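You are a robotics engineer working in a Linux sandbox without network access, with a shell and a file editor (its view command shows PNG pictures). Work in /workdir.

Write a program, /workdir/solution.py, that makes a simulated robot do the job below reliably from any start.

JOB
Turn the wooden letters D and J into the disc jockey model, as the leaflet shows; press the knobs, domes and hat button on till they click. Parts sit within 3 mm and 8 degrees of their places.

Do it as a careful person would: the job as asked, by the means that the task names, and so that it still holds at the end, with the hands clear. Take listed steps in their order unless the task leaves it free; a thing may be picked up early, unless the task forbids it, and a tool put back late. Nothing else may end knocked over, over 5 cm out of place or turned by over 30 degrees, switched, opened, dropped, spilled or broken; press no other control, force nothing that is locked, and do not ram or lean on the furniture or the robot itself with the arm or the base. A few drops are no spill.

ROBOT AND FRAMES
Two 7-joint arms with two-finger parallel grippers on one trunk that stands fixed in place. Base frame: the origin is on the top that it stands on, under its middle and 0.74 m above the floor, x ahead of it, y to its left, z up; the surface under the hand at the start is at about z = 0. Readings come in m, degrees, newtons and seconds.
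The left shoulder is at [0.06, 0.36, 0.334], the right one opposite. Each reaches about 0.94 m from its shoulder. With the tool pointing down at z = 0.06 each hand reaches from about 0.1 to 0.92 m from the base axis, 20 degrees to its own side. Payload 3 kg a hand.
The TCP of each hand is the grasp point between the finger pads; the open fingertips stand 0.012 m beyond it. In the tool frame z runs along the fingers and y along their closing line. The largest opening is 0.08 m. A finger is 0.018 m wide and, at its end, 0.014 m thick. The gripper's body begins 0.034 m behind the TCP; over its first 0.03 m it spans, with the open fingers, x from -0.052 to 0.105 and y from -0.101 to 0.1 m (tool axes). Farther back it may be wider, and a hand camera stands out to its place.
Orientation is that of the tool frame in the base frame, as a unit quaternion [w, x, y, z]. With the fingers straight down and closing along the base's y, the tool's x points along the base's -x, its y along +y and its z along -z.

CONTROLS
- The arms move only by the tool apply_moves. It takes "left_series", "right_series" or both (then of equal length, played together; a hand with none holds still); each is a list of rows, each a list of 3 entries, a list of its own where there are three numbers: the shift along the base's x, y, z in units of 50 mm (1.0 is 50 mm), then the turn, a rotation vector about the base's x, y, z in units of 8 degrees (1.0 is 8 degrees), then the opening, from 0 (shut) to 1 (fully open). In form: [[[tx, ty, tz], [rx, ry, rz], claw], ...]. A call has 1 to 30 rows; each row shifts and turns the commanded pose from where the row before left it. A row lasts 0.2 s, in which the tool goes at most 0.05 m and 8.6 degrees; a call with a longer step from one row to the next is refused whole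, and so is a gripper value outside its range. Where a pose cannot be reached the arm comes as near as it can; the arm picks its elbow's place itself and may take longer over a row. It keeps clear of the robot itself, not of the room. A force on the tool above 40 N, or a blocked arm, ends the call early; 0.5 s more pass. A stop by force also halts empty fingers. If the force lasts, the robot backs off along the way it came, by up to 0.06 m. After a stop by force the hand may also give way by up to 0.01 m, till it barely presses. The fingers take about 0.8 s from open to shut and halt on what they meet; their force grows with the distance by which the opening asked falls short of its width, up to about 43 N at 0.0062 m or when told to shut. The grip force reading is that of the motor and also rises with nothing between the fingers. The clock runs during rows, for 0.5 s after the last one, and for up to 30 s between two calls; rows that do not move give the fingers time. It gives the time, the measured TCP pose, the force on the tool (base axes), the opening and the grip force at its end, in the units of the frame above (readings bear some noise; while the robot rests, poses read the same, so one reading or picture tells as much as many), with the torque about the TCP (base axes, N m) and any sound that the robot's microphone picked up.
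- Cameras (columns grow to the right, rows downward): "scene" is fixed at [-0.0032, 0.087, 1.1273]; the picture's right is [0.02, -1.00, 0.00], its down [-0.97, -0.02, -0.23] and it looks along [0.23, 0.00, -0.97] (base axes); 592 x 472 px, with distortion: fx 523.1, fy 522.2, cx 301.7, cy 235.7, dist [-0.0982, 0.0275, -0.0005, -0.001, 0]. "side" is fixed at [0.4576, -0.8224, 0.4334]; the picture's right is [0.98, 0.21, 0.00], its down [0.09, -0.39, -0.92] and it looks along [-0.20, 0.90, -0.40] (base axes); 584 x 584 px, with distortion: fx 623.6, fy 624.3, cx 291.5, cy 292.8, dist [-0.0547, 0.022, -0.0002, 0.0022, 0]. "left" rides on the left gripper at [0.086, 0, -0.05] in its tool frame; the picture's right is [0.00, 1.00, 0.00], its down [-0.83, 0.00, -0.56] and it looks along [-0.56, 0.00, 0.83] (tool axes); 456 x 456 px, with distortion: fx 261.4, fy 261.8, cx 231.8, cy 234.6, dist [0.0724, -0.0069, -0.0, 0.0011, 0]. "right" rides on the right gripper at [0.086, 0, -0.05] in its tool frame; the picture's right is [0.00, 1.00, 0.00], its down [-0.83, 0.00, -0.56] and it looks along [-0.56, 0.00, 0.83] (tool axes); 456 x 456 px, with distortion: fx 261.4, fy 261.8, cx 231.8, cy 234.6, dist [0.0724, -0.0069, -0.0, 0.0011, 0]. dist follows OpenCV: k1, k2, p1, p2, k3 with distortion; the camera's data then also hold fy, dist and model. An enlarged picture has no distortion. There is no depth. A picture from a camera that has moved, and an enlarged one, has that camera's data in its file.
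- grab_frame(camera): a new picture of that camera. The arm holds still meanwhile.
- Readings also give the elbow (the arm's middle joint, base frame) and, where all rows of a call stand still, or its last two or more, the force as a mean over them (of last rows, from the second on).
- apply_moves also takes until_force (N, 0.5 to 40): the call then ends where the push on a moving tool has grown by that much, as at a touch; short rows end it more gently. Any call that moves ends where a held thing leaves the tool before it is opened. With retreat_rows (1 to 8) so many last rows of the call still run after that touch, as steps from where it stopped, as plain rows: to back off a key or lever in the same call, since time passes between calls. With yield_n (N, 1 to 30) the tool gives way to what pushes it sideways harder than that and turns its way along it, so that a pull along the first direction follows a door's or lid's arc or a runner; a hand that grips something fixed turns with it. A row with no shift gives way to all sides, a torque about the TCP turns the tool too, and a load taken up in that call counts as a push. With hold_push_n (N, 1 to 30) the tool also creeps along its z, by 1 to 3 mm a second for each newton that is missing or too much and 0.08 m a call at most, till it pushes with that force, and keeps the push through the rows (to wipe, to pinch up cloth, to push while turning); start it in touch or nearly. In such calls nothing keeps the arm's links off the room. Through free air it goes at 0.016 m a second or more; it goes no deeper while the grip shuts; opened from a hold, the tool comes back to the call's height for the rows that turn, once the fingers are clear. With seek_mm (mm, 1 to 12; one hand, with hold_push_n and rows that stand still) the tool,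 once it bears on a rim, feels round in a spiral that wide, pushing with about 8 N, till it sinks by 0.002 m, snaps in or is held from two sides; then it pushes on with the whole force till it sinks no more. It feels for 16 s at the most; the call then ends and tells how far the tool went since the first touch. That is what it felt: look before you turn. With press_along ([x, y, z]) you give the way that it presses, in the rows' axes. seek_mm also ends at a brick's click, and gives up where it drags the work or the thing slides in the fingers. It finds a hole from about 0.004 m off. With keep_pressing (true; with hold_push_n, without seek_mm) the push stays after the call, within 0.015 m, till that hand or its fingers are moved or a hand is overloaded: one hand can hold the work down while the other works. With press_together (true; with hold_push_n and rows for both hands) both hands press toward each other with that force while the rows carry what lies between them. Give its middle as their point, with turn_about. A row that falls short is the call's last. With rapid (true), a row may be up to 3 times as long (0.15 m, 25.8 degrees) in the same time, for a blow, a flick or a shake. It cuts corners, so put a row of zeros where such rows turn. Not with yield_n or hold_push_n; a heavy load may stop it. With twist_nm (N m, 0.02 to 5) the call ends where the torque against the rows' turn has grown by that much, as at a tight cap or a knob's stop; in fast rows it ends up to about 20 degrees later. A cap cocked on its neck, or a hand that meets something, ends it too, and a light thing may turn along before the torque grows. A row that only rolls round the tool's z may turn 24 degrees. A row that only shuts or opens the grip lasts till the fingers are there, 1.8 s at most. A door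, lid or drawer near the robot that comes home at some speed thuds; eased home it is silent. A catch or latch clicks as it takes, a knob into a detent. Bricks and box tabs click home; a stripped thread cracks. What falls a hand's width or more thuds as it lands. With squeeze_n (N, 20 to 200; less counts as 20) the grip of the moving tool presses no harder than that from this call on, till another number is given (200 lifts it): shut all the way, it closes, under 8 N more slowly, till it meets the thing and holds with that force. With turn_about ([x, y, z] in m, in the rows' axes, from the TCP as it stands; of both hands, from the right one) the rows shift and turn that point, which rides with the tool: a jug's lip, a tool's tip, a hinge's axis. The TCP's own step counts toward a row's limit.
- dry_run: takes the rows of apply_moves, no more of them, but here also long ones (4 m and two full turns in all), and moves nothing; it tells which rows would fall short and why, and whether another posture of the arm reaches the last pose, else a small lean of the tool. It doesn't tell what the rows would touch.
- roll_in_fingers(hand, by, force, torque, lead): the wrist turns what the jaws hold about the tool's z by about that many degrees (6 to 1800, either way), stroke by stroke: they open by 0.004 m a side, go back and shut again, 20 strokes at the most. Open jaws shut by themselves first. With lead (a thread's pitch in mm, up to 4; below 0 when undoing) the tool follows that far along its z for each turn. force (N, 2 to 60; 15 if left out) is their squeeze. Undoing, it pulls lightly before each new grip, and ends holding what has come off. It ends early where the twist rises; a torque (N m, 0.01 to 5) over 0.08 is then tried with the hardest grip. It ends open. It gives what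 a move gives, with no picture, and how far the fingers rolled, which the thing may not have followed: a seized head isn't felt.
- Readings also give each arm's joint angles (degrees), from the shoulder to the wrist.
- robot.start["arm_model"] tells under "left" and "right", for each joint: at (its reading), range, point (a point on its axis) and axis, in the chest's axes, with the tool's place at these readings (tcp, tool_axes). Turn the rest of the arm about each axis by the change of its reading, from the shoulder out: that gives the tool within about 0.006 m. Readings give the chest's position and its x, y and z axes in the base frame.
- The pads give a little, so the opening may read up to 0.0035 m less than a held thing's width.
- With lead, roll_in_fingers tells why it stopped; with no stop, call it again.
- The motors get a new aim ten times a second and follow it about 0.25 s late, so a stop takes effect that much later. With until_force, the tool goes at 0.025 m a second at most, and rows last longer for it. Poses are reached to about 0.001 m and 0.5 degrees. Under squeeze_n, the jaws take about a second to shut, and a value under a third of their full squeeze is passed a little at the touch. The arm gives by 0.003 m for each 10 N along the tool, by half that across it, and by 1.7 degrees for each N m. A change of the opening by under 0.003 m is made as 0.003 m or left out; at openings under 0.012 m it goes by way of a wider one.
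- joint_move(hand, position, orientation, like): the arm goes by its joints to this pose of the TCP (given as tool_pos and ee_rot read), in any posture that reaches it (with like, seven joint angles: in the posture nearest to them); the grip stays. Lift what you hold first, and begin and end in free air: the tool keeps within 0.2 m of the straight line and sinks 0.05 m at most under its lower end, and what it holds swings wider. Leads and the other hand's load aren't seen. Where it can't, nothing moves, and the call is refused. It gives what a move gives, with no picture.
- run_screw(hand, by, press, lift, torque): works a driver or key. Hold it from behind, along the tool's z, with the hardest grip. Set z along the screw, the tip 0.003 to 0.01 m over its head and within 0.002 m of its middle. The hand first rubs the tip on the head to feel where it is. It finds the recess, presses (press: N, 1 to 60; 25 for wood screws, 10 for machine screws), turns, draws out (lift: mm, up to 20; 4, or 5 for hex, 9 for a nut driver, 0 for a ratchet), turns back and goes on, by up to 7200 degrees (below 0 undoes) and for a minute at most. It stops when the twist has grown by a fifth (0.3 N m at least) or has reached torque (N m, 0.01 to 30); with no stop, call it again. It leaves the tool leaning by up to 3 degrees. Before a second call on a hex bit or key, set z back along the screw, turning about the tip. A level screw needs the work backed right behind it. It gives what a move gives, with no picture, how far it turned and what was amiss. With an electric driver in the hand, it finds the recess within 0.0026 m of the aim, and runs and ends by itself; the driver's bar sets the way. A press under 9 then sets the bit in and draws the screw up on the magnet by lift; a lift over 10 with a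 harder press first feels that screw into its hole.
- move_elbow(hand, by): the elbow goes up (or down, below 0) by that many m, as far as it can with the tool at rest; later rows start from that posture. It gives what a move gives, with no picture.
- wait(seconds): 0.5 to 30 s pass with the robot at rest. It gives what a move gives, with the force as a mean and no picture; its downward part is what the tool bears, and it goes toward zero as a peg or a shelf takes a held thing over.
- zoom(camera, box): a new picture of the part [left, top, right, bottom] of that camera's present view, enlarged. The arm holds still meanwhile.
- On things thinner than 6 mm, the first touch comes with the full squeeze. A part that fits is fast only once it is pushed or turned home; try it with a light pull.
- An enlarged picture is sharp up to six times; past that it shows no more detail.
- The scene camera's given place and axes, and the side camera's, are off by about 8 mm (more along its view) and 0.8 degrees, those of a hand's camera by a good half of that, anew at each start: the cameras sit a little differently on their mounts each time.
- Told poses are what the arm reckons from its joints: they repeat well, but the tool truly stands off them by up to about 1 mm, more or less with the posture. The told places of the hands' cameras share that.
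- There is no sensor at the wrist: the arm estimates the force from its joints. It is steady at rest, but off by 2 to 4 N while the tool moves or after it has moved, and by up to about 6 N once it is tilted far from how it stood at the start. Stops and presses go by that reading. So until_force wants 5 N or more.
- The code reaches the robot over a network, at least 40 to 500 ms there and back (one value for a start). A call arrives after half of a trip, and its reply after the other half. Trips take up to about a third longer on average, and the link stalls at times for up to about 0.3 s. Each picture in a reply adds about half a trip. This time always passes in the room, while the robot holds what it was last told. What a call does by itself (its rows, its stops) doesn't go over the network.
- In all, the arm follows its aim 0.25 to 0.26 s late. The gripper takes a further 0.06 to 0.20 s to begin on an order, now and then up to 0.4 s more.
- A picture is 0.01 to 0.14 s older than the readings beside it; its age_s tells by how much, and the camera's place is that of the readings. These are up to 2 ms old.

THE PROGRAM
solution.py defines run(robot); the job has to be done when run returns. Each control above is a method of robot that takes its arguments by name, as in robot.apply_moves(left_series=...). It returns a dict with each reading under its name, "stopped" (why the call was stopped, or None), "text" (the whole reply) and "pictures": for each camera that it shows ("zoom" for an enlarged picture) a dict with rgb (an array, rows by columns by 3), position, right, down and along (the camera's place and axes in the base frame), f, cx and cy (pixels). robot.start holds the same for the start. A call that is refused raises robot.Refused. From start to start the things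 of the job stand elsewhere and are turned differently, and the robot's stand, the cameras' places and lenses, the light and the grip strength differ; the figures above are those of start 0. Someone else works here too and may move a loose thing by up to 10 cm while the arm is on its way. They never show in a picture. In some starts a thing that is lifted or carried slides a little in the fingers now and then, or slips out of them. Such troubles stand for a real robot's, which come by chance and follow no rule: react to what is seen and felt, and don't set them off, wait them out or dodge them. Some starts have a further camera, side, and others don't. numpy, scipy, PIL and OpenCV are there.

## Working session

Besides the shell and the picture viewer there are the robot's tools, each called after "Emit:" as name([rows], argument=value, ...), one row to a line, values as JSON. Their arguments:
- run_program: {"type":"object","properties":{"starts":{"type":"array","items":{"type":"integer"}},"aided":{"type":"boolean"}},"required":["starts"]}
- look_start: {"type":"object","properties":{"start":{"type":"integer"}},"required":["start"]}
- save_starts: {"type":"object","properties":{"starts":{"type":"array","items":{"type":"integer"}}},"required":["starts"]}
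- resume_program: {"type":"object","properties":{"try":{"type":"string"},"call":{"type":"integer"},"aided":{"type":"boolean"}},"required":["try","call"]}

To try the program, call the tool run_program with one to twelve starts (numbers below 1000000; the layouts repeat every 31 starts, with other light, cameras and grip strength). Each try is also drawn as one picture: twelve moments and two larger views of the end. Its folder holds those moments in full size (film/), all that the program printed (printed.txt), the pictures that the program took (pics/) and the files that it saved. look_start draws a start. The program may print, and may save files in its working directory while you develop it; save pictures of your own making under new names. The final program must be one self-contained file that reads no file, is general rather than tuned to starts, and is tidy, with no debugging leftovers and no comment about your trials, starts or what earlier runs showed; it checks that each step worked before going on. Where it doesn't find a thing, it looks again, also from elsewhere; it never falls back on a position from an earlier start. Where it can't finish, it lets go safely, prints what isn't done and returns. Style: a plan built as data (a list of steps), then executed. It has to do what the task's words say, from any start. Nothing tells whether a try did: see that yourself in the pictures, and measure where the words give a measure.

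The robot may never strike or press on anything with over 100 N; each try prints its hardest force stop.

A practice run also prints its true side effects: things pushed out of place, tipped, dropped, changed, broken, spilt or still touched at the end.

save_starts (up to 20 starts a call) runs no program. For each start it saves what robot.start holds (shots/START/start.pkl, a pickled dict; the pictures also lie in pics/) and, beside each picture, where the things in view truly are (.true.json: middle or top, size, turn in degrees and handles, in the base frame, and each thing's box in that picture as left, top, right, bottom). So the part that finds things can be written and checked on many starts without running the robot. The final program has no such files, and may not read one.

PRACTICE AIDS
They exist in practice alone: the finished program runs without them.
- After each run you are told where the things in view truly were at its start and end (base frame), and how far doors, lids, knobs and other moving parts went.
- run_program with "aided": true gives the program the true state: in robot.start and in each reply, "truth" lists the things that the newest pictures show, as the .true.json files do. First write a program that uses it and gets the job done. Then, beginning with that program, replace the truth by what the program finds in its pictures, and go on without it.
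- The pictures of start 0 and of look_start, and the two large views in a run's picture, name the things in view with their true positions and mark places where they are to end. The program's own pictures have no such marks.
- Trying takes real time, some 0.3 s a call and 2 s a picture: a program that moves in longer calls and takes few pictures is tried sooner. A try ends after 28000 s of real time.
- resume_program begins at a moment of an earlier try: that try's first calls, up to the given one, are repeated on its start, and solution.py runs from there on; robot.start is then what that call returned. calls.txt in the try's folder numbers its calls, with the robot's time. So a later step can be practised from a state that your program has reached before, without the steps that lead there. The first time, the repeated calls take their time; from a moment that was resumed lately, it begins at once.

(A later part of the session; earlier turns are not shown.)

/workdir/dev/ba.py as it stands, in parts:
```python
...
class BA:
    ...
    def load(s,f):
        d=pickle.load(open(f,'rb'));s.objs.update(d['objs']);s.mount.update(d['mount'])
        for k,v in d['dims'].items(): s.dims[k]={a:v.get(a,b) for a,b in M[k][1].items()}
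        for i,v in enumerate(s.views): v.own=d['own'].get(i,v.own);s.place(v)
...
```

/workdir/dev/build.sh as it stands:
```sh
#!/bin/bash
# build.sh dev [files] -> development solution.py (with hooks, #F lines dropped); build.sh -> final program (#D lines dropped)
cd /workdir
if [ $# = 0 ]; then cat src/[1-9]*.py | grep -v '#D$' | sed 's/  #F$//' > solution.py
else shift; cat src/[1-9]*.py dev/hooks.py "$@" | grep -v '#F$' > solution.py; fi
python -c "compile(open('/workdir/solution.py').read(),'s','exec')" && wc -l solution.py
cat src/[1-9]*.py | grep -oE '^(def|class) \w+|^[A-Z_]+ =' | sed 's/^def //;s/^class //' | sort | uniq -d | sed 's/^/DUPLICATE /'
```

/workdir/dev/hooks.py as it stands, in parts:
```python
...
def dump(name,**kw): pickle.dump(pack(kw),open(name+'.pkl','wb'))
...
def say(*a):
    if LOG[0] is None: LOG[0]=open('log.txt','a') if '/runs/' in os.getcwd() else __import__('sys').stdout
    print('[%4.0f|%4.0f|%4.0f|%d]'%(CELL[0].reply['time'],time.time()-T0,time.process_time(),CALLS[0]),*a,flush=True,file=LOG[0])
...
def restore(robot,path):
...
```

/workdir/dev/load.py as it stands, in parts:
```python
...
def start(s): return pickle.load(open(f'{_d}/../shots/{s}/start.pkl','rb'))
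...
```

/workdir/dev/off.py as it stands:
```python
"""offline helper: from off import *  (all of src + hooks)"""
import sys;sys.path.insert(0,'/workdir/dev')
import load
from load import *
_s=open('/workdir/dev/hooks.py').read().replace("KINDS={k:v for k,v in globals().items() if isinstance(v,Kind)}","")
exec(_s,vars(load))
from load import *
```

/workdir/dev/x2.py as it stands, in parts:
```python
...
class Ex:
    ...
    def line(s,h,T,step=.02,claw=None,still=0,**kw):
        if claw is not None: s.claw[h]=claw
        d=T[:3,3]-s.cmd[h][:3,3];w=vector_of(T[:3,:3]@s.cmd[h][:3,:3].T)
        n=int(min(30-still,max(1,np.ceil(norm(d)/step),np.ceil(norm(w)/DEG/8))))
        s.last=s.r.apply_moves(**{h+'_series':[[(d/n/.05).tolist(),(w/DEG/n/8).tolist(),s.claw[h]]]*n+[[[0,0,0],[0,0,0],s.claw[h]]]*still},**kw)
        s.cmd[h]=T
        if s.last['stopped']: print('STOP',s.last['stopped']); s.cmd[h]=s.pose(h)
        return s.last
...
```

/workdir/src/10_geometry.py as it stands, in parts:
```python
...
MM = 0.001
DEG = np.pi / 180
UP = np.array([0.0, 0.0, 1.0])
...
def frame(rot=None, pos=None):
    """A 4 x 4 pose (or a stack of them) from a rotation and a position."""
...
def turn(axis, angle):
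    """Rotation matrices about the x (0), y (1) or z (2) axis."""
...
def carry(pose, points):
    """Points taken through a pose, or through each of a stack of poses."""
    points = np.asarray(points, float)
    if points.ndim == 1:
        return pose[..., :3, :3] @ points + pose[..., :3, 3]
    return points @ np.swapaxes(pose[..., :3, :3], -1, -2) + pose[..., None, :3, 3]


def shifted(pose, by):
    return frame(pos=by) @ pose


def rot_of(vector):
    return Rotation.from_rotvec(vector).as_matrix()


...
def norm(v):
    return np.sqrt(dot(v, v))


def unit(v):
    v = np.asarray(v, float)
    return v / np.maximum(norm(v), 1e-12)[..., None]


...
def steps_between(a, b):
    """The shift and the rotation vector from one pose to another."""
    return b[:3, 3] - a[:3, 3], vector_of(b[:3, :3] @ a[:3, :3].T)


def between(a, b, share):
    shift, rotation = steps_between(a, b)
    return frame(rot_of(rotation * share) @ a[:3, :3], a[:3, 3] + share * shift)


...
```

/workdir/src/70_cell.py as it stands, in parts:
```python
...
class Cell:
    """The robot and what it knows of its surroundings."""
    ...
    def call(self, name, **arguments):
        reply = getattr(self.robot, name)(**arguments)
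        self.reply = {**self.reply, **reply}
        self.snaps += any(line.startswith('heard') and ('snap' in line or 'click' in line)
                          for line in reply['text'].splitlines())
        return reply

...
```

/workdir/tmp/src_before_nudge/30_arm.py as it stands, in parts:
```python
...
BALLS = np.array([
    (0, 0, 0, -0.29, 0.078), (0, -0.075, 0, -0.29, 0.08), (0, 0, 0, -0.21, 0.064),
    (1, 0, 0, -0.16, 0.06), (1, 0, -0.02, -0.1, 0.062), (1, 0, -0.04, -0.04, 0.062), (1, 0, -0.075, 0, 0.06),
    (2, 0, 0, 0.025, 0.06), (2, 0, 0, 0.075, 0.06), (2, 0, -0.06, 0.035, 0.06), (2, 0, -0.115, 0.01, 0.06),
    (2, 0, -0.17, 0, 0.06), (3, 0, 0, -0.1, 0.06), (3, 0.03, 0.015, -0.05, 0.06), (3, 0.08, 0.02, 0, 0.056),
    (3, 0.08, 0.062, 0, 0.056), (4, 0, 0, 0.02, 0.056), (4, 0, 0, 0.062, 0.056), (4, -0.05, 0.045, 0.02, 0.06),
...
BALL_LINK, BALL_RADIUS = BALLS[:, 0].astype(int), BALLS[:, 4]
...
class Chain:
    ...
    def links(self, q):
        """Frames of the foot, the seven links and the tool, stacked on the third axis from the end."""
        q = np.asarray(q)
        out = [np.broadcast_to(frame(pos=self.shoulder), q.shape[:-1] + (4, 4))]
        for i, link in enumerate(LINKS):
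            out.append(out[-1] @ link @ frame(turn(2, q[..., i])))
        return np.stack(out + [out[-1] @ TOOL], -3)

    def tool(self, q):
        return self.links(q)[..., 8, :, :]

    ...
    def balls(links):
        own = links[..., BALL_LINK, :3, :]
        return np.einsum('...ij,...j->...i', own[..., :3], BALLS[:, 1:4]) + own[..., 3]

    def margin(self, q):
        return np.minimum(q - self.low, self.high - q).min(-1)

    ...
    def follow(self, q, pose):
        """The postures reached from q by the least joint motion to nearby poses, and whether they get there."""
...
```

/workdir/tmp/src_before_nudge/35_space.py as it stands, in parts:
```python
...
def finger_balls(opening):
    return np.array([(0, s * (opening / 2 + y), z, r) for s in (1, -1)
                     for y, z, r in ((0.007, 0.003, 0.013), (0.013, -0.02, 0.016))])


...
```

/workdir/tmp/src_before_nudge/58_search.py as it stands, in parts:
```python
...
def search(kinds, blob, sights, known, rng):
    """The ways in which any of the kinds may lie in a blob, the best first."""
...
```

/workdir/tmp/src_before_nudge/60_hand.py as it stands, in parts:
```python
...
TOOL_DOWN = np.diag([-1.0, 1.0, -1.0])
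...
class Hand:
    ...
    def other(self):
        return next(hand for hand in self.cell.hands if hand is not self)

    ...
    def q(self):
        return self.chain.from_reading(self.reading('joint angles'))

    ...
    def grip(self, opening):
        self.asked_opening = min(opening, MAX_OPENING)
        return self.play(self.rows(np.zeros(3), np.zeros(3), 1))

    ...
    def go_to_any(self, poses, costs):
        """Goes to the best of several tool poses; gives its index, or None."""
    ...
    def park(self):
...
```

```bash
cd /workdir
for s in 70 43 44 51; do echo "#### $s"; grep -E "^\[.*\] (TROUBLE|take|nudge)|dry|refused|nudged" runs/033_start$s/log.txt | awk '/nudge|TROUBLE|dry|refused/{if(p!="")print p;p="";print;next}{p=$0}' | cut -c1-210 | head -42; done
```

```text
#### 70
[ 176| 350|  99|108] nudge RECORD(196,340,5.0)y31^3 right cost 5.25 w 72 lean 33 [ -0. -75.   0.]
[ 215| 376|  99|113]    dry every row is in reach 1.327941201681278 [ 0.67  1.01  0.75 -1.55 -0.25  2.7   1.84]
[ 225| 386| 100|119]    nudged [  1.35 -73.79   0.87] mm [ 0.1 -0.  -0.3] deg [-0.3  0.3  3. ] []
[ 242| 401| 101|128]    refused joint_move it found no way there; nothing moved
[ 253| 481| 150|135] nudge RECORD(177,291,4.7)y-89 right cost 4.51 w 72 lean 47 [29.  8.  0.]
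[ 300| 510| 151|143]    dry right hand would fall short: row 4 (row 4: the arm would meet the robot's body; short by 0.007 m and 0.0 degrees; another posture of the arm reaches the last pose) 1.0533958690149228
[ 301| 511| 151|145]    dry right hand would fall short: row 4 (row 4: the arm would meet the robot's body; short by 0.007 m and 0.0 degrees; another posture of the arm reaches the last pose) 1.0533958690149345
[ 302| 511| 151|147]    dry right hand would fall short: row 4 (row 4: the arm would meet the robot's body; short by 0.007 m and 0.0 degrees; another posture of the arm reaches the last pose) 1.0533958690149228
[ 308| 516| 151|150]    dry right hand would fall short: row 4 (row 4: the arm would meet the robot's body; short by 0.005 m and 0.0 degrees; another posture of the arm reaches the last pose) 1.0533958690149345
[ 310| 517| 152|152]    dry right hand would fall short: row 4 (row 4: the arm would meet the robot's body; short by 0.005 m and 0.0 degrees; another posture of the arm reaches the last pose) 1.1149863370025495
[ 310| 517| 152|152] TROUBLE left desk leg NoWay('the right arm finds no way there') 
[ 386| 603| 162|205] take DESK(305,551,14.4)y90 left cost 3.34 w 54 lean 15 15 
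[ 409| 622| 162|218]    refused joint_move it found no way there; nothing moved
[ 409| 622| 162|218]    refused joint_move it found no way there; nothing moved
[ 409| 622| 162|218]    refused joint_move it found no way there; nothing moved
[ 409| 623| 162|218]    refused joint_move it found no way there; nothing moved
[ 409| 623| 162|218]    refused joint_move it found no way there; nothing moved
[ 409| 623| 162|218]    refused joint_move it found no way there; nothing moved
[ 409| 623| 163|218]    refused joint_move it found no way there; nothing moved
[ 409| 624| 163|218]    refused joint_move it found no way there; nothing moved
[ 409| 624| 163|218]    refused joint_move it found no way there; nothing moved
[ 409| 625| 163|218]    refused joint_move it found no way there; nothing moved
[ 409| 626| 163|218]    refused joint_move it found no way there; nothing moved
[ 409| 626| 163|218]    refused joint_move it found no way there; nothing moved
[ 419| 641| 167|219]    refused joint_move it found no way there; nothing moved
[ 419| 641| 167|219]    refused joint_move it found no way there; nothing moved
[ 419| 641| 167|219]    refused joint_move it found no way there; nothing moved
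[ 419| 641| 167|219] TROUBLE desk top NoWay('the left arm finds no way there') 
[ 424| 646| 167|221]    refused joint_move it found no way there; nothing moved
[ 424| 646| 167|221]    refused joint_move it found no way there; nothing moved
[ 424| 647| 167|221]    refused joint_move it found no way there; nothing moved
[ 424| 647| 167|221]    refused joint_move it found no way there; nothing moved
[ 424| 647| 167|221]    refused joint_move it found no way there; nothing moved
[ 424| 647| 167|221]    refused joint_move it found no way there; nothing moved
[ 424| 648| 167|221]    refused joint_move it found no way there; nothing moved
[ 424| 648| 167|221]    refused joint_move it found no way there; nothing moved
[ 424| 648| 167|221]    refused joint_move it found no way there; nothing moved
[ 424| 649| 167|221]    refused joint_move it found no way there; nothing moved
[ 424| 650| 167|221]    refused joint_move it found no way there; nothing moved
[ 424| 650| 167|221]    refused joint_move it found no way there; nothing moved
[ 432| 662| 169|222]    refused joint_move it found no way there; nothing moved
[ 432| 662| 169|222]    refused joint_move it found no way there; nothing moved
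#### 43
[ 271| 421|  76|157] take DESK(255,402,13.5)y-90 left cost 5.33 w 54 lean 15 15 
[ 290| 437|  77|162]    dry every row is in reach 2.0596159477882385 [ 1.92  0.43 -1.48 -2.73 -2.74  3.65  1.63]
[ 326| 493|  87|188] take RECORD(477,513,3.3)y-154^3 left cost 2.39 w 42 lean 0 0 
[ 365| 532|  91|206]    refused joint_move it found no way there; nothing moved
[ 365| 532|  91|206]    refused joint_move it found no way there; nothing moved
[ 372| 540|  91|211]    refused joint_move it found no way there; nothing moved
[ 372| 540|  91|211]    refused joint_move it found no way there; nothing moved
[ 372| 540|  91|211]    refused joint_move it found no way there; nothing moved
[ 378| 548|  92|213]    refused joint_move it found no way there; nothing moved
[ 378| 548|  92|213]    refused joint_move it found no way there; nothing moved
[ 378| 548|  92|213]    refused joint_move it found no way there; nothing moved
[ 387| 561|  92|217]    refused joint_move it found no way there; nothing moved
[ 396| 572|  92|223]    refused joint_move it found no way there; nothing moved
[ 396| 572|  92|223]    refused joint_move it found no way there; nothing moved
[ 396| 573|  92|223]    refused joint_move it found no way there; nothing moved
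[ 396| 573|  92|223] TROUBLE left record NoWay('the left arm finds no way there') 
[ 413| 635| 118|237] take RECORD(173,433,9.5)y146 left cost 5.59 w 42 lean 45 45 
[ 444| 659| 118|240]    dry every row is in reach 1.0661684079243001 [-1.02 -1.4   1.67 -2.84  1.11  1.15 -0.72]
[ 477| 717| 123|264] take MIXER(126,541,10.0)y5 left cost 4.75 w 48 lean 15 15 
[ 491| 729| 124|270]    dry every row is in reach 1.321184162316134 [ 0.78  0.12  0.06 -2.73 -2.78  3.65  0.42]
[ 506| 753| 124|280]    refused joint_move it found no way there; nothing moved
[ 506| 753| 124|280]    refused joint_move it found no way there; nothing moved
[ 635|1029| 167|378] take SHIRT(200,-273,30.5)y179 left cost 2.33 w 72 lean 30 30 
[ 700|1183| 201|405] nudge REACHIN(215,-329,10.7)y71^14 left cost 4.20 w 72 lean 33 [30.  0.  0.]
[ 734|1206| 201|407]    refused joint_move it found no way there; nothing moved
[ 740|1211| 201|412]    refused joint_move it found no way there; nothing moved
[ 740|1211| 201|412]    refused joint_move it found no way there; nothing moved
[ 743|1214| 202|417]    dry left hand would fall short: row 4 (row 4: the arm would meet the robot's body; short by 0.011 m and 0.0 degrees; another posture of the arm reaches the last pose) 1.1100702730330958 
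[ 744|1215| 202|419]    dry left hand would fall short: row 4 (row 4: the arm would meet the robot's body; short by 0.011 m and 0.0 degrees; another posture of the arm reaches the last pose) 1.1100702730330896 
[ 747|1217| 202|420]    refused joint_move it found no way there; nothing moved
[ 747|1217| 202|420]    refused joint_move it found no way there; nothing moved
[ 747|1217| 202|420]    refused joint_move it found no way there; nothing moved
[ 753|1222| 203|424]    dry left hand would fall short: row 4 (row 4: the arm would meet the robot's body; short by 0.011 m and 0.0 degrees; another posture of the arm reaches the last pose) 1.1100702730330958 
[ 753|1222| 203|424] TROUBLE reaching arm NoWay('the left arm finds no way there') 
[ 753|1265| 228|424] nudge REACHIN(215,-329,10.7)y71^14 left cost 6.19 w 72 lean 33 [30.  0.  0.]
[ 782|1285| 228|426]    refused joint_move it found no way there; nothing moved
[ 788|1291| 228|431]    refused joint_move it found no way there; nothing moved
[ 788|1291| 228|431]    refused joint_move it found no way there; nothing moved
[ 791|1294| 228|436]    dry left hand would fall short: row 4 (row 4: the arm would meet the robot's body; short by 0.01 m and 0.0 degrees; another posture of the arm reaches the last pose) 1.1100702730330896 [
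[ 792|1295| 228|438]    dry left hand would fall short: row 4 (row 4: the arm would meet the robot's body; short by 0.01 m and 0.0 degrees; another posture of the arm reaches the last pose) 1.1100702730330723 [
[ 796|1299| 229|439]    refused joint_move it found no way there; nothing moved
[ 809|1312| 229|447]    dry left hand would fall short: row 4 (row 4: the arm would meet the robot's body; short by 0.01 m and 0.0 degrees; another posture of the arm reaches the last pose) 1.1100702730330785 [
#### 44
[ 298| 445|  74|166] take DESK(305,402,14.2)y90 right cost 3.11 w 54 lean 30 30 
[ 338| 484|  76|183]    refused joint_move it found no way there; nothing moved
[ 338| 484|  76|183]    refused joint_move it found no way there; nothing moved
[ 353| 502|  77|195] TROUBLE desk top NoWay('the part or the model has shifted') 
[ 428| 644| 132|240] take RECORD(46,496,4.3)y127 left cost 5.69 w 42 lean 45 45 
[ 467| 675| 133|244]    refused joint_move it found no way there; nothing moved
[ 467| 675| 133|244]    refused joint_move it found no way there; nothing moved
[ 475| 682| 133|251]    dry every row is in reach 1.2018165838884283 [ 0.5  -1.19  1.67 -2.83  0.89  1.51 -0.91]
[ 486| 698| 134|260]    refused joint_move it found no way there; nothing moved
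[ 486| 699| 134|260]    refused joint_move it found no way there; nothing moved
[ 486| 699| 134|260]    refused joint_move it found no way there; nothing moved
[ 486| 702| 135|260]    refused joint_move it found no way there; nothing moved
[ 486| 703| 135|260]    refused joint_move it found no way there; nothing moved
[ 624| 963| 193|335] take KNOB(379,557,7.6)y-35 left cost 0.89 w 14 lean 15 15 
[ 649| 990| 194|348] TROUBLE rear knob Setback('a part has slipped out of the left hand') 
[ 912|1444| 257|478] take TROUSER(423,-16,28.1)y155 left cost 0.96 w 38 lean 15 15 
[ 932|1470| 258|491] TROUBLE trousers Setback('a part has slipped out of the left hand') 
[1024|1763| 343|539] take SHIRT(177,-280,11.8)y-94^90 left cost 7.96 w 72 lean 30 30 aside
[1069|1798| 343|545]    refused joint_move it found no way there; nothing moved
[1078|1807| 343|552]    dry left hand would fall short: row 4, 5, 6 (row 4: the arm would meet the robot's body; short by 0.016 m and 0.0 degrees; another posture of the arm reaches the last pose) 1.14023766333
[1082|1812| 344|553]    refused joint_move it found no way there; nothing moved
[1092|1820| 344|560]    dry left hand would fall short: row 4, 5, 6 (row 4: the arm would meet the robot's body; short by 0.015 m and 0.0 degrees; another posture of the arm reaches the last pose) 1.14023766333
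[1093|1822| 344|562]    dry left hand would fall short: row 4, 5, 6 (row 4: the arm would meet the robot's body; short by 0.017 m and 0.0 degrees; another posture of the arm reaches the last pose) 1.14023766333
[1093|1822| 344|562] TROUBLE shirt NoWay('the left arm finds no way there') 
[1093|1974| 454|562] take SHIRT(177,-280,11.8)y-94^90 left cost 9.76 w 72 lean 30 15 aside
[1128|1999| 455|564]    refused joint_move it found no way there; nothing moved
[1137|2006| 455|571]    dry left hand would fall short: row 4, 5, 6 (row 4: the arm would meet the robot's body; short by 0.016 m and 0.0 degrees; another posture of the arm reaches the last pose) 1.16114325032
[1144|2012| 455|574]    refused joint_move it found no way there; nothing moved
[1154|2020| 455|581]    dry left hand would fall short: row 4, 5, 6 (row 4: the arm would meet the robot's body; short by 0.02 m and 0.0 degrees; another posture of the arm reaches the last pose) 1.161143250329
[1156|2022| 455|583]    dry left hand would fall short: row 4, 5, 6 (row 4: the arm would meet the robot's body; short by 0.02 m and 0.0 degrees; another posture of the arm reaches the last pose) 1.161143250329
[1156|2022| 455|583] TROUBLE shirt NoWay('the left arm finds no way there') 
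[1156|2196| 581|583] take SHIRT(177,-280,11.8)y-94^90 left cost 11.96 w 72 lean 30 30 aside
[1195|2228| 582|587]    refused joint_move it found no way there; nothing moved
[1203|2235| 582|594]    dry left hand would fall short: row 4, 5, 6 (row 4: the arm would meet the robot's body; short by 0.017 m and 0.0 degrees; another posture of the arm reaches the last pose) 1.14023766333
[1206|2239| 582|595]    refused joint_move it found no way there; nothing moved
[1217|2248| 582|602]    dry left hand would fall short: row 4, 5, 6 (row 4: the arm would meet the robot's body; short by 0.016 m and 0.0 degrees; another posture of the arm reaches the last pose) 1.14023766333
[1219|2250| 582|604]    dry left hand would fall short: row 4, 5, 6 (row 4: the arm would meet the robot's body; short by 0.017 m and 0.0 degrees; another posture of the arm reaches the last pose) 1.14023766333
[1219|2250| 582|604] TROUBLE shirt NoWay('the left arm finds no way there') 
[1219|2370| 679|604] take SHIRT(177,-280,11.8)y-94^90 left cost 12.83 w 72 lean 30 15 aside
[1255|2396| 680|607]    refused joint_move it found no way there; nothing moved
[1263|2403| 680|614]    dry left hand would fall short: row 4, 5, 6 (row 4: the arm would meet the robot's body; short by 0.016 m and 0.0 degrees; another posture of the arm reaches the last pose) 1.16114325032
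[1266|2405| 680|615]    refused joint_move it found no way there; nothing moved
#### 51
[  58|  96|  18|61]    refused joint_move it found no way there; nothing moved
[  58|  97|  18|61]    refused joint_move it found no way there; nothing moved
[  58|  97|  18|61]    refused joint_move it found no way there; nothing moved
[  66|  99|  18|62]    refused joint_move it found no way there; nothing moved
[ 417| 579| 117|222] take DESK(255,401,14.3)y-90 left cost 4.91 w 54 lean 15 15 
[ 440| 594| 117|232]    dry every row is in reach 1.411587073446593 [ 0.79  0.1  -0.1  -2.74  2.74  3.65  2.63]
[ 568| 775| 142|314] take MIXER(146,184,10.4)y156 right cost 1.54 w 48 lean 0 0 
[ 606| 820| 143|338] TROUBLE mixer Setback('the model is not where it was') 
[ 692| 993| 175|388] take KNOB(76,233,7.0)y121 right cost 3.32 w 14 lean 30 30 
[ 721|1017| 175|397]    dry right hand would fall short: row 5, 6 (row 5: the arm would meet the robot's body; short by 0.051 m and 0.0 degrees; another posture of the arm reaches the last pose) 1.0644678714868
[ 723|1018| 175|399]    dry right hand would fall short: row 5, 6 (row 5: the arm would meet the robot's body; short by 0.044 m and 0.0 degrees; another posture of the arm reaches the last pose) 1.0380637510907
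[ 724|1019| 175|401]    dry right hand would fall short: row 5, 6 (row 5: the arm would meet the robot's body; short by 0.054 m and 0.0 degrees; another posture of the arm reaches the last pose) 1.5453957272127
[ 732|1026| 175|406]    dry right hand would fall short: row 5, 6 (row 5: the arm would meet the robot's body; short by 0.053 m and 0.0 degrees; another posture of the arm reaches the last pose) 1.1494988903814
[ 740|1034| 176|410]    dry right hand would fall short: row 5, 6 (row 5: the arm would meet the robot's body; short by 0.054 m and 0.0 degrees; another posture of the arm reaches the last pose) 1.5921935346955
[ 740|1034| 176|410] TROUBLE front knob NoWay('the right arm finds no way there') 
[ 740|1064| 197|410] take KNOB(76,233,7.0)y121 right cost 4.18 w 14 lean 30 30 
[ 766|1083| 198|414]    dry right hand would fall short: row 4, 5, 6 (row 4: the arm would meet the robot's body; short by 0.005 m and 0.0 degrees; another posture of the arm reaches the last pose) 1.1622649771
[ 769|1086| 198|417]    dry right hand would fall short: row 4, 5, 6 (row 4: the arm would meet the robot's body; short by 0.005 m and 0.0 degrees; another posture of the arm reaches the last pose) 1.1622649771
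[ 769|1138| 222|417] TROUBLE front knob NoWay('the right arm finds no way there') 
[ 769|1189| 245|417] take KNOB(76,233,7.0)y121 right cost 4.32 w 14 lean 30 30 
[ 805|1216| 245|421]    dry right hand would fall short: row 4, 5, 6 (row 4: the arm would meet the robot's body; short by 0.006 m and 0.0 degrees; another posture of the arm reaches the last pose) 1.1398295783
[ 806|1217| 245|423]    dry right hand would fall short: row 4, 5, 6 (row 4: the arm would meet the robot's body; short by 0.006 m and 0.0 degrees; another posture of the arm reaches the last pose) 1.1140317336
[ 808|1219| 245|425]    dry right hand would fall short: row 4, 5, 6 (row 4: the arm would meet the robot's body; short by 0.007 m and 0.0 degrees; another posture of the arm reaches the last pose) 1.1638048048
[ 810|1220| 245|427]    dry right hand would fall short: row 4, 5, 6 (row 4: the arm would meet the robot's body; short by 0.006 m and 0.0 degrees; another posture of the arm reaches the last pose) 1.0924307059
[ 813|1222| 245|429]    dry right hand would fall short: row 4, 5, 6 (row 4: the arm would meet the robot's body; short by 0.007 m and 0.0 degrees; another posture of the arm reaches the last pose) 1.2268383213
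[ 813|1222| 245|429] TROUBLE front knob NoWay('the right arm finds no way there') 
[ 813|1276| 281|429] take KNOB(76,233,7.0)y121 right cost 6.07 w 14 lean 30 30 
[ 845|1303| 281|432]    dry right hand would fall short: row 4, 5, 6 (row 4: the arm would meet the robot's body; short by 0.006 m and 0.0 degrees; another posture of the arm reaches the last pose) 1.1399893740
[ 847|1304| 281|434]    dry right hand would fall short: row 4, 5, 6 (row 4: the arm would meet the robot's body; short by 0.006 m and 0.0 degrees; another posture of the arm reaches the last pose) 1.1149803515
[ 848|1306| 281|436]    dry right hand would fall short: row 4, 5, 6 (row 4: the arm would meet the robot's body; short by 0.006 m and 0.0 degrees; another posture of the arm reaches the last pose) 1.1744320901
[ 850|1307| 281|438]    dry right hand would fall short: row 4, 5, 6 (row 4: the arm would meet the robot's body; short by 0.006 m and 0.0 degrees; another posture of the arm reaches the last pose) 1.0912429214
[ 853|1309| 281|440]    dry right hand would fall short: row 4, 5, 6 (row 4: the arm would meet the robot's body; short by 0.006 m and 0.0 degrees; another posture of the arm reaches the last pose) 1.2226518823
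[ 853|1309| 281|440] TROUBLE front knob NoWay('the right arm finds no way there') 
[ 853|1353| 313|440] take KNOB(76,233,7.0)y121 right cost 5.34 w 14 lean 30 30 
[ 887|1382| 314|443]    dry right hand would fall short: row 4, 5, 6 (row 4: the arm would meet the robot's body; short by 0.005 m and 0.0 degrees; another posture of the arm reaches the last pose) 1.1622649771
[ 890|1384| 314|446]    dry right hand would fall short: row 4, 5, 6 (row 4: the arm would meet the robot's body; short by 0.004 m and 0.0 degrees; another posture of the arm reaches the last pose) 1.1622649771
[ 890|1409| 335|446] TROUBLE front knob NoWay('the right arm finds no way there') 
[ 890|1447| 365|446] take KNOB(76,233,7.0)y121 right cost 7.11 w 14 lean 30 30 
[ 926|1472| 365|450]    dry right hand would fall short: row 4, 5, 6 (row 4: the arm would meet the robot's body; short by 0.007 m and 0.0 degrees; another posture of the arm reaches the last pose) 1.1382054620
[ 928|1474| 365|452]    dry right hand would fall short: row 4, 5, 6 (row 4: the arm would meet the robot's body; short by 0.006 m and 0.0 degrees; another posture of the arm reaches the last pose) 1.1116863475
[ 929|1476| 365|454]    dry right hand would fall short: row 4, 5, 6 (row 4: the arm would meet the robot's body; short by 0.007 m and 0.0 degrees; another posture of the arm reaches the last pose) 1.1714667773
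[ 931|1478| 365|456]    dry right hand would fall short: row 4, 5, 6 (row 4: the arm would meet the robot's body; short by 0.006 m and 0.0 degrees; another posture of the arm reaches the last pose) 1.0907403283
```

```bash
cd /workdir; ls -t tmp/*.py | head -14 | tr '\n' ' '; cat dev/e9.py; ls runs/031_start0 runs/032_start0 runs/032_start31; head -5 runs/033_start44/calls.txt; grep -m3 dry_run runs/033_start44/calls.txt; cat tmp/q7.py
```

```text
tmp/p9.py tmp/p8.py tmp/p7.py tmp/p1.py tmp/t4.py tmp/q9.py tmp/q8.py tmp/q7.py tmp/q6.py tmp/q5.py tmp/q4.py tmp/cal.py tmp/q3.py tmp/q2.py def run(robot):
    c=Cell(robot);o=restore(None,'/workdir/runs/030_start31/cp_stock.pkl');CELL[:]=[c]
    c.corner,c.doubt,c.furniture,c.model,c.loose,c.cloth=o.corner,.03,o.furniture,o.model,o.loose,o.cloth
    rng=np.random.default_rng(int(robot.start['left_gripper_width']*1e6)+int(robot.start['pictures']['scene']['f']*100))
    global BERTH
    for h in c.hands: h.grip(.04)
    for rep in range(4):
      h=c.hands[rep%2];h.other.park();sp=c.space(h);sp.other_balls[:,3]-=.02;B=BERTH;BERTH=B*0;n=0
      while n<45:
        foot=c.hands[rng.integers(2)].chain.shoulder*[1,1,0];az=rng.uniform(-100,100)*DEG
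        R=turn(2,az+rng.normal(0,.8))@turn(1,rng.uniform(0,50)*DEG)@TOOL_DOWN@turn(2,rng.uniform(0,7))
        P=frame(R,foot+turn(2,az)@[rng.uniform(.12,.3),0,rng.uniform(.12,.2)])
        q,v=h.chain.solve(P[None],24);q=q[v]
        if not len(q): continue
        room,own=sp.arm_gaps(h.chain,q,h.riding_balls());q=q[(room>.02)&(own>.008)&(own<.06)&(h.chain.awkwardness(q)<2.5)]
        if not len(q): continue
        q=q[np.argmin(h.chain.awkwardness(q)+rng.normal(0,.2,len(q)))]
        n+=1;h.travel(sp,q)
      BERTH=B
runs/031_start0:
calls.txt
film
film.png
log.txt
moves.pkl
pics
printed.txt
probe.pkl
solution.py

runs/032_start0:
calls.txt
film
film.png
log.txt
moves.pkl
pics
printed.txt
solution.py

runs/032_start31:
calls.txt
film
film.png
log.txt
moves.pkl
pics
printed.txt
solution.py
1 0.2 s zoom
2 0.5 s zoom
3 0.9 s zoom
4 1.2 s zoom
5 3.6 s apply_moves
118 234.6 s dry_run
129 248.5 s dry_run
143 267.4 s dry_run
import sys;sys.path.insert(0,'/workdir/tmp')
from p1 import *
import re
o=pickle.load(open('/workdir/runs/031_start0/probe.pkl','rb'))
c=Cell(types.SimpleNamespace(start=start(0)))
for d in o:
    h=c.hands[d['side']=='right'];ch=h.chain
    m=re.search(r'row ([\d, ]+) \(row \d+: ([^;]*); short by ([\d.]+) m and ([\d.]+)',d['text'])
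    if not m: print(d['side'],d['az'],d['lean'],d['roll'],d['text'][:60]);continue
    rows=[int(x) for x in m[1].split(',')]
    if rows[0]<4: continue
    k=rows[0]-1;q=d['q'][None];prev=ch.tool(d['q'])
    P=between(d['way'][k],d['way'][k-1],min(1,float(m[3])/max(gap(d['way'][k],d['way'][k-1])[0],1e-6)))
    for w in d['way'][:k]+[P]:
        for s in np.linspace(0,1,8)[1:]: q,ok=ch.follow(q,between(prev,w,s))
        prev=w
    B=ch.balls(ch.links(q))[0];F=finger_balls(.08);B=np.vstack([B,carry(ch.tool(q[0]),F[:,:3])]);Rr=np.r_[BALL_RADIUS,F[:,3]]
    oc=c.hands[0];OB=oc.chain.balls(oc.chain.links(q[0] if d['side']=='left' else d['oq']))
    G=norm(B[:,None]-OB[None])-Rr[:,None]-BALL_RADIUS[None]
    if d['side']=='left': G[~np.r_[SELF_PAIRS.T,np.repeat((BALL_LINK<=4)[None],4,0)]]=9
    i,j=np.unravel_index(G.argmin(),G.shape);r=norm((P[:3,3]-oc.chain.shoulder)[:2])
    print(d['side'][0],d['az'],d['lean'],d['roll'],'r %.0f'%(r/MM),m[2][14:],'| gap %.0f'%(G.min()/MM),(BALLS[i,:4]*[1,1000,1000,1000]).astype(int) if i<len(BALLS) else 'finger',(BALLS[j,:4]*[1,1000,1000,1000]).astype(int),'m %.0f'%(ch.margin(q[0])/DEG))
```

```bash
cd /workdir; sed -n 50,122p src/30_arm.py; cat > dev/e10.py <<'EOF'
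def run(robot):
    c=Cell(robot);o=restore(None,'/workdir/runs/030_start31/cp_stock.pkl');CELL[:]=[c]
    c.corner,c.doubt,c.furniture,c.model,c.loose,c.cloth=o.corner,.03,o.furniture,o.model,o.loose,o.cloth
    rng=np.random.default_rng(5);out=[]
    foot=c.hands[0].chain.shoulder*[1,1,0]
    for h,azs in ((c.hands[1],(-75,-40,-5,25)),(c.hands[0],(-60,0,60))):
      h.other.park()
      for az0 in azs:
        for roll in (0,90,180,270):
          R0=turn(2,az0*DEG)@turn(1,25*DEG)@TOOL_DOWN@turn(2,roll*DEG)
          P0=frame(R0,foot+turn(2,az0*DEG)@[.26,0,.17])
          if h.go_to_any(shifted(P0,np.array([0*X,.04*UP,.04*X])),np.array([0,.1,.1])) is None: say('skip',h.side,az0,roll);continue
          h.grip(.08 if rng.random()<.5 else .02);n=0
          for _ in range(400):
            az=(az0+rng.uniform(-35,35))*DEG
            R=rot_of(rng.normal(0,[15*DEG,15*DEG,25*DEG]))@turn(2,az-az0*DEG)@R0
            if R[2,2]>-.55: continue
            T=frame(R,foot+turn(2,az)@[rng.uniform(.06,.11),0,rng.uniform(.005,.05)])
            u=turn(2,az+rng.normal(0,.3))@X
            S=shifted(T,.2*u);way=[shifted(S,.08*UP),S,T];q=h.q[None];prev=h.pose;ok=True
            for w in way[:2]+[between(S,T,.5)]:
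                for s in (.25,.5,.75,1): q,f=h.chain.follow(q,between(prev,w,s));ok&=bool(f[0]) and h.chain.margin(q[0])>4*DEG
                prev=w
                if not ok: break
            if not ok: continue
            rows=[h.rows(*steps_between(a,b),1)[0] for a,b in zip([h.pose]+way,way)]
            t=c.call('dry_run',**{h.side+'_series':rows})['text']
            out.append(dict(side=h.side,q=h.q,oq=h.other.q,way=way,opening=h.opening,text=t));n+=1
            if n==45: break
          say(h.side,az0,roll,n,t[:150]);pickle.dump(out,open('probe.pkl','wb'))
EOF
dev/build.sh dev dev/e10.py
```

```text
    def to_reading(self, q):
        return ((q - self.zero) / self.signs).tolist()

    def links(self, q):
        """Frames of the foot, the seven links and the tool, stacked on the third axis from the end."""
        q = np.asarray(q)
        out = [np.broadcast_to(frame(pos=self.shoulder), q.shape[:-1] + (4, 4))]
        for i, link in enumerate(LINKS):
            out.append(out[-1] @ link @ frame(turn(2, q[..., i])))
        return np.stack(out + [out[-1] @ TOOL], -3)

    def tool(self, q):
        return self.links(q)[..., 8, :, :]

    @staticmethod
    def balls(links):
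        own = links[..., BALL_LINK, :3, :]
        return np.einsum('...ij,...j->...i', own[..., :3], BALLS[:, 1:4]) + own[..., 3]

    def margin(self, q):
        return np.minimum(q - self.low, self.high - q).min(-1)

    def awkwardness(self, q):
        """Small for a posture with the elbow up and every joint well inside its range."""
        room = np.minimum(q - self.low, self.high - q)
        weights = np.array([0.04, 0.05, 0.3, 0.02, 0.15, 0.03, 0.02])
        stretched = np.maximum(q[..., 3] + 0.9, 0)
        return ((q - self.rest) ** 2 @ weights + 6 * np.sum(np.maximum(0.3 - room, 0) ** 2, -1)
                + 6 * stretched ** 2)

    def solve(self, poses, samples=48):
        """All postures for each pose, with the last joint sampled: (poses, postures, 7) and their validity."""
        q7 = np.linspace(self.low[6], self.high[6], samples + 2)[1:-1]
        flange = (poses @ inverse(TOOL))[:, None]
        rot6 = flange[..., :3, :3] @ turn(2, -q7) @ LINKS[6][:3, :3].T
        to_shoulder = self.shoulder - flange[..., :3, 3] + WRIST_OFFSET * rot6[..., 0]
        vx, vy, vz = np.einsum('...ji,...j->i...', rot6, to_shoulder)
        a, upper, fore = ELBOW_OFFSET, UPPER_ARM, FOREARM
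        along, across = upper * fore - a * a, a * (upper + fore)
        bend = (norm(to_shoulder) ** 2 - 2 * a * a - upper ** 2 - fore ** 2) / (2 * np.hypot(along, across))
        q4 = -np.arctan2(across, along) - np.arccos(np.clip(bend, -1, 1))
        ux = a - a * np.cos(q4) - upper * np.sin(q4)
        swing = (a * np.sin(q4) - upper * np.cos(q4) - fore) / np.maximum(np.hypot(vx, vy), 1e-9)
        found = []
        for branch in (1, -1):
            q6 = (np.arctan2(vx, vy) + branch * np.arccos(np.clip(swing, -1, 1)) + 1) % (2 * np.pi) - 1
            q5 = np.arctan2(vz * np.sign(ux), (np.cos(q6) * vx - np.sin(q6) * vy) * np.sign(ux))
            rot3 = rot6
            for link, angle in ((5, q6), (4, q5), (3, q4)):
                rot3 = rot3 @ turn(2, -angle) @ LINKS[link][:3, :3].T
            for flip in (1, -1):
                found.append(np.stack([
                    np.arctan2(flip * rot3[..., 1, 2], flip * rot3[..., 0, 2]),
                    flip * np.arccos(np.clip(rot3[..., 2, 2], -1, 1)),
                    np.arctan2(flip * rot3[..., 2, 1], -flip * rot3[..., 2, 0]),
                    q4, q5, q6, np.broadcast_to(q7, q4.shape)], -1))
        q = np.concatenate(found, 1)
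        return q, np.tile((np.abs(bend) < 1) & (np.abs(swing) < 1), 4) & (self.margin(q) > 1.5 * DEG)

    def follow(self, q, pose):
        """The postures reached from q by the least joint motion to nearby poses, and whether they get there."""
        q = np.array(q)
        for _ in range(6):
            links = self.links(q)
            tool, axes = links[:, 8], links[:, 1:8, :3, 2]
            jacobian = np.concatenate([np.cross(axes, tool[:, None, :3, 3] - links[:, 1:8, :3, 3]), axes * 0.3], -1)
            miss = np.concatenate([pose[..., :3, 3] - tool[:, :3, 3],
                                   0.3 * vector_of(pose[..., :3, :3] @ np.swapaxes(tool[:, :3, :3], 1, 2))], -1)
            square = np.swapaxes(jacobian, 1, 2) @ jacobian + 1e-5 * np.eye(6)
            q += np.clip((jacobian @ np.linalg.solve(square, miss[..., None]))[..., 0], -0.4, 0.4)
        return q, (norm(miss) < 1 * MM) & (self.margin(q) > 1 * DEG)

3181 solution.py
```

Emit:
run_program(starts=[0])

```text
start 0: the program ran to its end; ended at 552 s after 1134 calls; force stops 0; side effects: none; picture: runs/034_start0/film.png
truly, at the start (base frame, m): model stage middle [0.222, 0.081, 0.015], turned -26.0 degrees; toy speaker middle [0.39, 0.457, 0.041], turned 105.0 degrees; desk leg middle [0.283, 0.243, 0.037], turned 120.0 degrees; toy speaker middle [0.442, 0.349, 0.039], turned -103.0 degrees; desk leg middle [0.321, 0.306, 0.037], turned 165.0 degrees; toy record middle [0.164, 0.524, 0.005], turned -62.0 degrees; desk top middle [0.255, 0.402, 0.015], turned -90.0 degrees; mixer block middle [0.524, 0.418, 0.011], turned 15.0 degrees; trouser block middle [0.413, -0.03, 0.028], turned 65.0 degrees; shirt block middle [0.208, -0.218, 0.03], turned 88.0 degrees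; reaching arm middle [0.205, -0.285, 0.012], turned -90.0 degrees; raised arm middle [0.485, -0.145, 0.008], turned -124.0 degrees; j-shaped head middle [0.233, -0.34, 0.031], turned 13.0 degrees; d-shaped hat middle [0.338, -0.216, 0.031], turned 145.0 degrees; toy headphones middle [0.427, -0.324, 0.013], turned -97.0 degrees; mixer knob middle [0.218, 0.301, 0.014], turned -38.0 degrees
truly, at the end (base frame, m): model stage middle [0.222, 0.081, 0.015], turned -26.0 degrees; toy speaker middle [0.39, 0.457, 0.041], turned 105.0 degrees; desk leg middle [0.283, 0.243, 0.037], turned 120.0 degrees; toy speaker middle [0.442, 0.349, 0.039], turned -103.0 degrees; desk leg middle [0.321, 0.306, 0.037], turned 165.0 degrees; toy record middle [0.164, 0.524, 0.005], turned -62.0 degrees; desk top middle [0.255, 0.402, 0.015], turned -90.0 degrees; mixer block middle [0.524, 0.418, 0.011], turned 15.0 degrees; trouser block middle [0.413, -0.03, 0.028], turned 65.0 degrees; shirt block middle [0.208, -0.218, 0.03], turned 88.0 degrees; reaching arm middle [0.205, -0.285, 0.012], turned -90.0 degrees; raised arm middle [0.485, -0.145, 0.008], turned -124.0 degrees; j-shaped head middle [0.233, -0.34, 0.031], turned 13.0 degrees; d-shaped hat middle [0.338, -0.216, 0.031], turned 145.0 degrees; toy headphones middle [0.427, -0.324, 0.013], turned -97.0 degrees; mixer knob middle [0.218, 0.301, 0.014], turned -38.0 degrees
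```

```bash
cd /workdir; cat > tmp/r1.py <<'EOF'
import sys;sys.path.insert(0,'/workdir/tmp')
from p1 import *
import re
o=pickle.load(open('/workdir/runs/034_start0/probe.pkl','rb'))
c=Cell(types.SimpleNamespace(start=start(0)));D=[];why=Counter()
for d in o:
    h=c.hands[d['side']=='right'];ch=h.chain
    m=re.search(r'row ([\d, ]+) \(row \d+: ([^;]*); short by ([\d.]+) m and ([\d.]+)',d['text'])
    why[(d['side'],m and m[1],m and m[2])]+=1
    if not m or m[1]!='3' or 'body' not in m[2] or float(m[4])>.3: continue
    q=d['q'][None];prev=ch.tool(d['q']);P=between(d['way'][2],d['way'][1],float(m[3])/.2)
    for w in d['way'][:2]+[P]:
        for s in np.linspace(0,1,8)[1:]: q,ok=ch.follow(q,between(prev,w,s))
        prev=w
    D.append(dict(side=d['side'],q=q[0],oq=d['oq'],P=P,opening=d['opening'],short=float(m[3]),u=unit(d['way'][1][:3,3]-d['way'][2][:3,3])))
print(why,len(D));pickle.dump(D,open('/workdir/tmp/bound.pkl','wb'))
print(np.bincount((np.array([d['short'] for d in D])/MM).round().astype(int)))
EOF
python tmp/r1.py
```

```text
Counter({('right', '3', "the arm would meet the robot's body"): 441, ('left', '3', "the arm would meet the robot's body"): 423, ('left', '3', 'joint 4 at its end (1 is at the shoulder)'): 67, ('right', '3', 'the arm would meet the other arm'): 49, ('right', '1, 2, 3', "the arm would meet the robot's body"): 37, ('left', '1, 2, 3', "the arm would meet the robot's body"): 25, ('left', '2, 3', "the arm would meet the robot's body"): 11, ('left', '3', 'joint 4, 7 at its end (1 is at the shoulder)'): 10, ('right', '2, 3', "the arm would meet the robot's body"): 8, ('left', None, None): 4, ('right', '1, 2, 3', 'joint 1 at its end (1 is at the shoulder)'): 2, ('right', '1, 3', "the arm would meet the robot's body"): 1, ('right', '1, 2, 3',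 "the arm can't take that pose from this posture"): 1, ('right', '1, 2, 3', 'the arm would meet the other arm'): 1}) 864
[ 0  0  0  2  0  1  1  0  1  1  1  2  1  1  3  3  5  3  1  3  6  4  1  2  3  8  0  0  5  4  5  9  1  5 13  2 10  2  7  7  0 12  9  1 13 16  7  3 16 12 21  3  6 14  7 11 23  0 21 15 11 20 14  7 15  8
 19 14  7 17 23  4  5 12  9  9  6  7 14 12 14 13  4 17 14  1 13  4  8 21  6  5 10  4  8  9  6  5  8  4 10  4  2  6  1  4  8  0  9  7  2  6  2  2  6  2  1  5  1  2  3  1  3  1  3  2  0  3  5  1  3  0
  0  2  3  0  2  1  1  4  0  1  0  0  0  0  0  0  0  0  0  0  0  0  0  0  0  0  0  0  1  0  0  0  0  0  0  0  0  0  1  0  0  0  0  0  0  0  0  0  0  0  0  0  0  0  0  0  1  1  0  0  0  0  0  0  0  0
  1]
```

```bash
cd /workdir; cat > tmp/r2.py <<'EOF'
import sys;sys.path.insert(0,'/workdir/tmp')
from p1 import *
from collections import defaultdict
D=pickle.load(open('/workdir/tmp/bound.pkl','rb'));c=Cell(types.SimpleNamespace(start=start(0)));L=c.hands[0].chain
S=defaultdict(list)
for d in D:
    ch=c.hands[d['side']=='right'].chain;F=finger_balls(d['opening']);B=np.vstack([ch.balls(ch.links(d['q'])),carry(ch.tool(d['q']),F[:,:3])]);Rr=np.r_[BALL_RADIUS,F[:,3]]
    mv=np.r_[BALL_LINK>=5,[True]*4];st=BALL_LINK<=2
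    OB=L.balls(L.links(d['q'] if d['side']=='left' else d['oq']))
    G=norm(B[:,None]-OB[None])-Rr[:,None]-BALL_RADIUS[None];G[~mv]=9;G[:,~st]=9
    i,j=np.unravel_index(G.argmin(),G.shape)
    S[(d['side'],str((BALLS[i,:4]*[1,1000,1000,1000]).astype(int)) if i<len(BALLS) else 'finger%d'%((i-len(BALLS))%2),int(j))].append(G.min()/MM)
for k in sorted(S):
    v=np.array(S[k])
    if len(v)>3: print(k,len(v),np.percentile(v,[0,10,50,90,100]).round())
EOF
python tmp/r2.py
```

```text
('left', '[  5   0  90 -55]', 8) 7 [13. 15. 21. 31. 33.]
('left', '[  8   0  84 -52]', 0) 17 [11. 20. 25. 33. 35.]
('left', '[  8   0  84 -52]', 2) 22 [22. 24. 26. 32. 39.]
('left', '[  8   0 -84 -52]', 0) 37 [10. 21. 25. 33. 35.]
('left', '[  8   0 -84 -52]', 2) 20 [21. 25. 29. 33. 38.]
('left', '[  8  93   0 -60]', 0) 9 [18. 21. 25. 31. 35.]
('left', '[  8  93   0 -60]', 2) 73 [16. 20. 29. 34. 37.]
('left', '[  8 -38   0 -63]', 0) 11 [17. 24. 29. 39. 59.]
('left', 'finger0', 0) 217 [-3. 17. 27. 32. 42.]
('right', '[  5   0  90 -55]', 6) 7 [-29. -22.  18.  25.  25.]
('right', '[  8   0  84 -52]', 0) 46 [ 20.  26.  31.  36. 143.]
('right', '[  8   0  84 -52]', 2) 12 [34. 34. 36. 36. 37.]
('right', '[  8   0 -75 -80]', 2) 4 [35. 35. 36. 37. 37.]
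('right', '[  8   0 -84 -52]', 0) 59 [19. 24. 29. 36. 90.]
('right', '[  8   0 -84 -52]', 2) 23 [32. 34. 36. 38. 38.]
('right', '[  8  93   0 -60]', 0) 11 [26. 27. 31. 33. 38.]
('right', '[  8  93   0 -60]', 2) 49 [27. 29. 32. 36. 38.]
('right', '[  8 -38   0 -63]', 0) 26 [19. 23. 28. 34. 36.]
('right', '[  8 -38   0 -63]', 2) 5 [35. 35. 37. 39. 39.]
('right', '[ 5  0 80  0]', 4) 10 [-24. -17.   6.  29.  31.]
('right', '[ 5  0 80  0]', 5) 24 [-30.   6.  18.  30.  36.]
('right', '[ 5  0 80  0]', 6) 83 [-14.  -6.  21.  28.  39.]
('right', '[ 6 88 40  0]', 6) 9 [11. 12. 19. 22. 29.]
('right', 'finger0', 0) 69 [12. 21. 28. 33. 37.]
```

```bash
cd /workdir; cat > tmp/r3.py <<'EOF'
import sys;sys.path.insert(0,'/workdir/tmp')
from p1 import *
from scipy.optimize import least_squares
D=pickle.load(open('/workdir/tmp/bound.pkl','rb'));c=Cell(types.SimpleNamespace(start=start(0)));L=c.hands[0].chain;foot=L.shoulder*[1,1,0]
HB=BALLS[BALL_LINK==8,1:];rows=[];E=[]
for d in D:
    ch=c.hands[d['side']=='right'].chain;F=np.vstack([HB,finger_balls(d['opening'])]);B=carry(d['P'],F[:,:3])-foot
    OB=L.balls(L.links(d['q'] if d['side']=='left' else d['oq']))-foot
    G=norm(B[:,None]-OB[None])-F[:,3,None]-BALL_RADIUS[None]
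    A=ch.balls(ch.links(d['q']))-foot;GA=(norm(A[:,None]-OB[None])-BALL_RADIUS[:,None]-BALL_RADIUS)[(BALL_LINK>=5)&(BALL_LINK<8)][:,BALL_LINK<=2]
    g=G[:,:3].min();i,j=np.unravel_index(G[:,:3].argmin(),(len(F),3))
    if GA.min()>.045 and G[:,3:12].min()>.04 and g<.05:
        p=B[i]+unit(OB[j]-B[i])*F[i,3]
        rows.append((d['side']=='right',np.arctan2(p[1],p[0])/DEG,p[2]/MM,np.hypot(*p[:2])/MM,g/MM,i,d['opening']/MM));E.append(d)
R=np.array(rows);print(len(R));pickle.dump(E,open('/workdir/tmp/bound2.pkl','wb'))
im=np.full((700,1400,3),255,'u1')
for s,az,z,r,g,i,o in R:
    col=(255,0,0) if i>=len(HB) else (0,160,0) if i==len(HB)-3 else (0,0,255)
    cv2.circle(im,(int(350+az*3),int(650-g*12)),3,col,-1 if s else 1)
    cv2.circle(im,(int(750+(r-60)*8),int(600-z*3)),3,col,-1 if s else 1)
for g in range(0,50,10): cv2.line(im,(0,650-g*12),(700,650-g*12),(200,200,200))
for az in range(-90,91,30): cv2.line(im,(350+az*3,0),(350+az*3,700),(200,200,200))
for r in range(60,140,10): cv2.line(im,(750+(r-60)*8,0),(750+(r-60)*8,700),(200,200,200))
for z in range(0,200,50): cv2.line(im,(720,600-z*3),(1400,600-z*3),(200,200,200))
cv2.imwrite('tmp/a.png',im)
EOF
python tmp/r3.py
```

```text
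540
```

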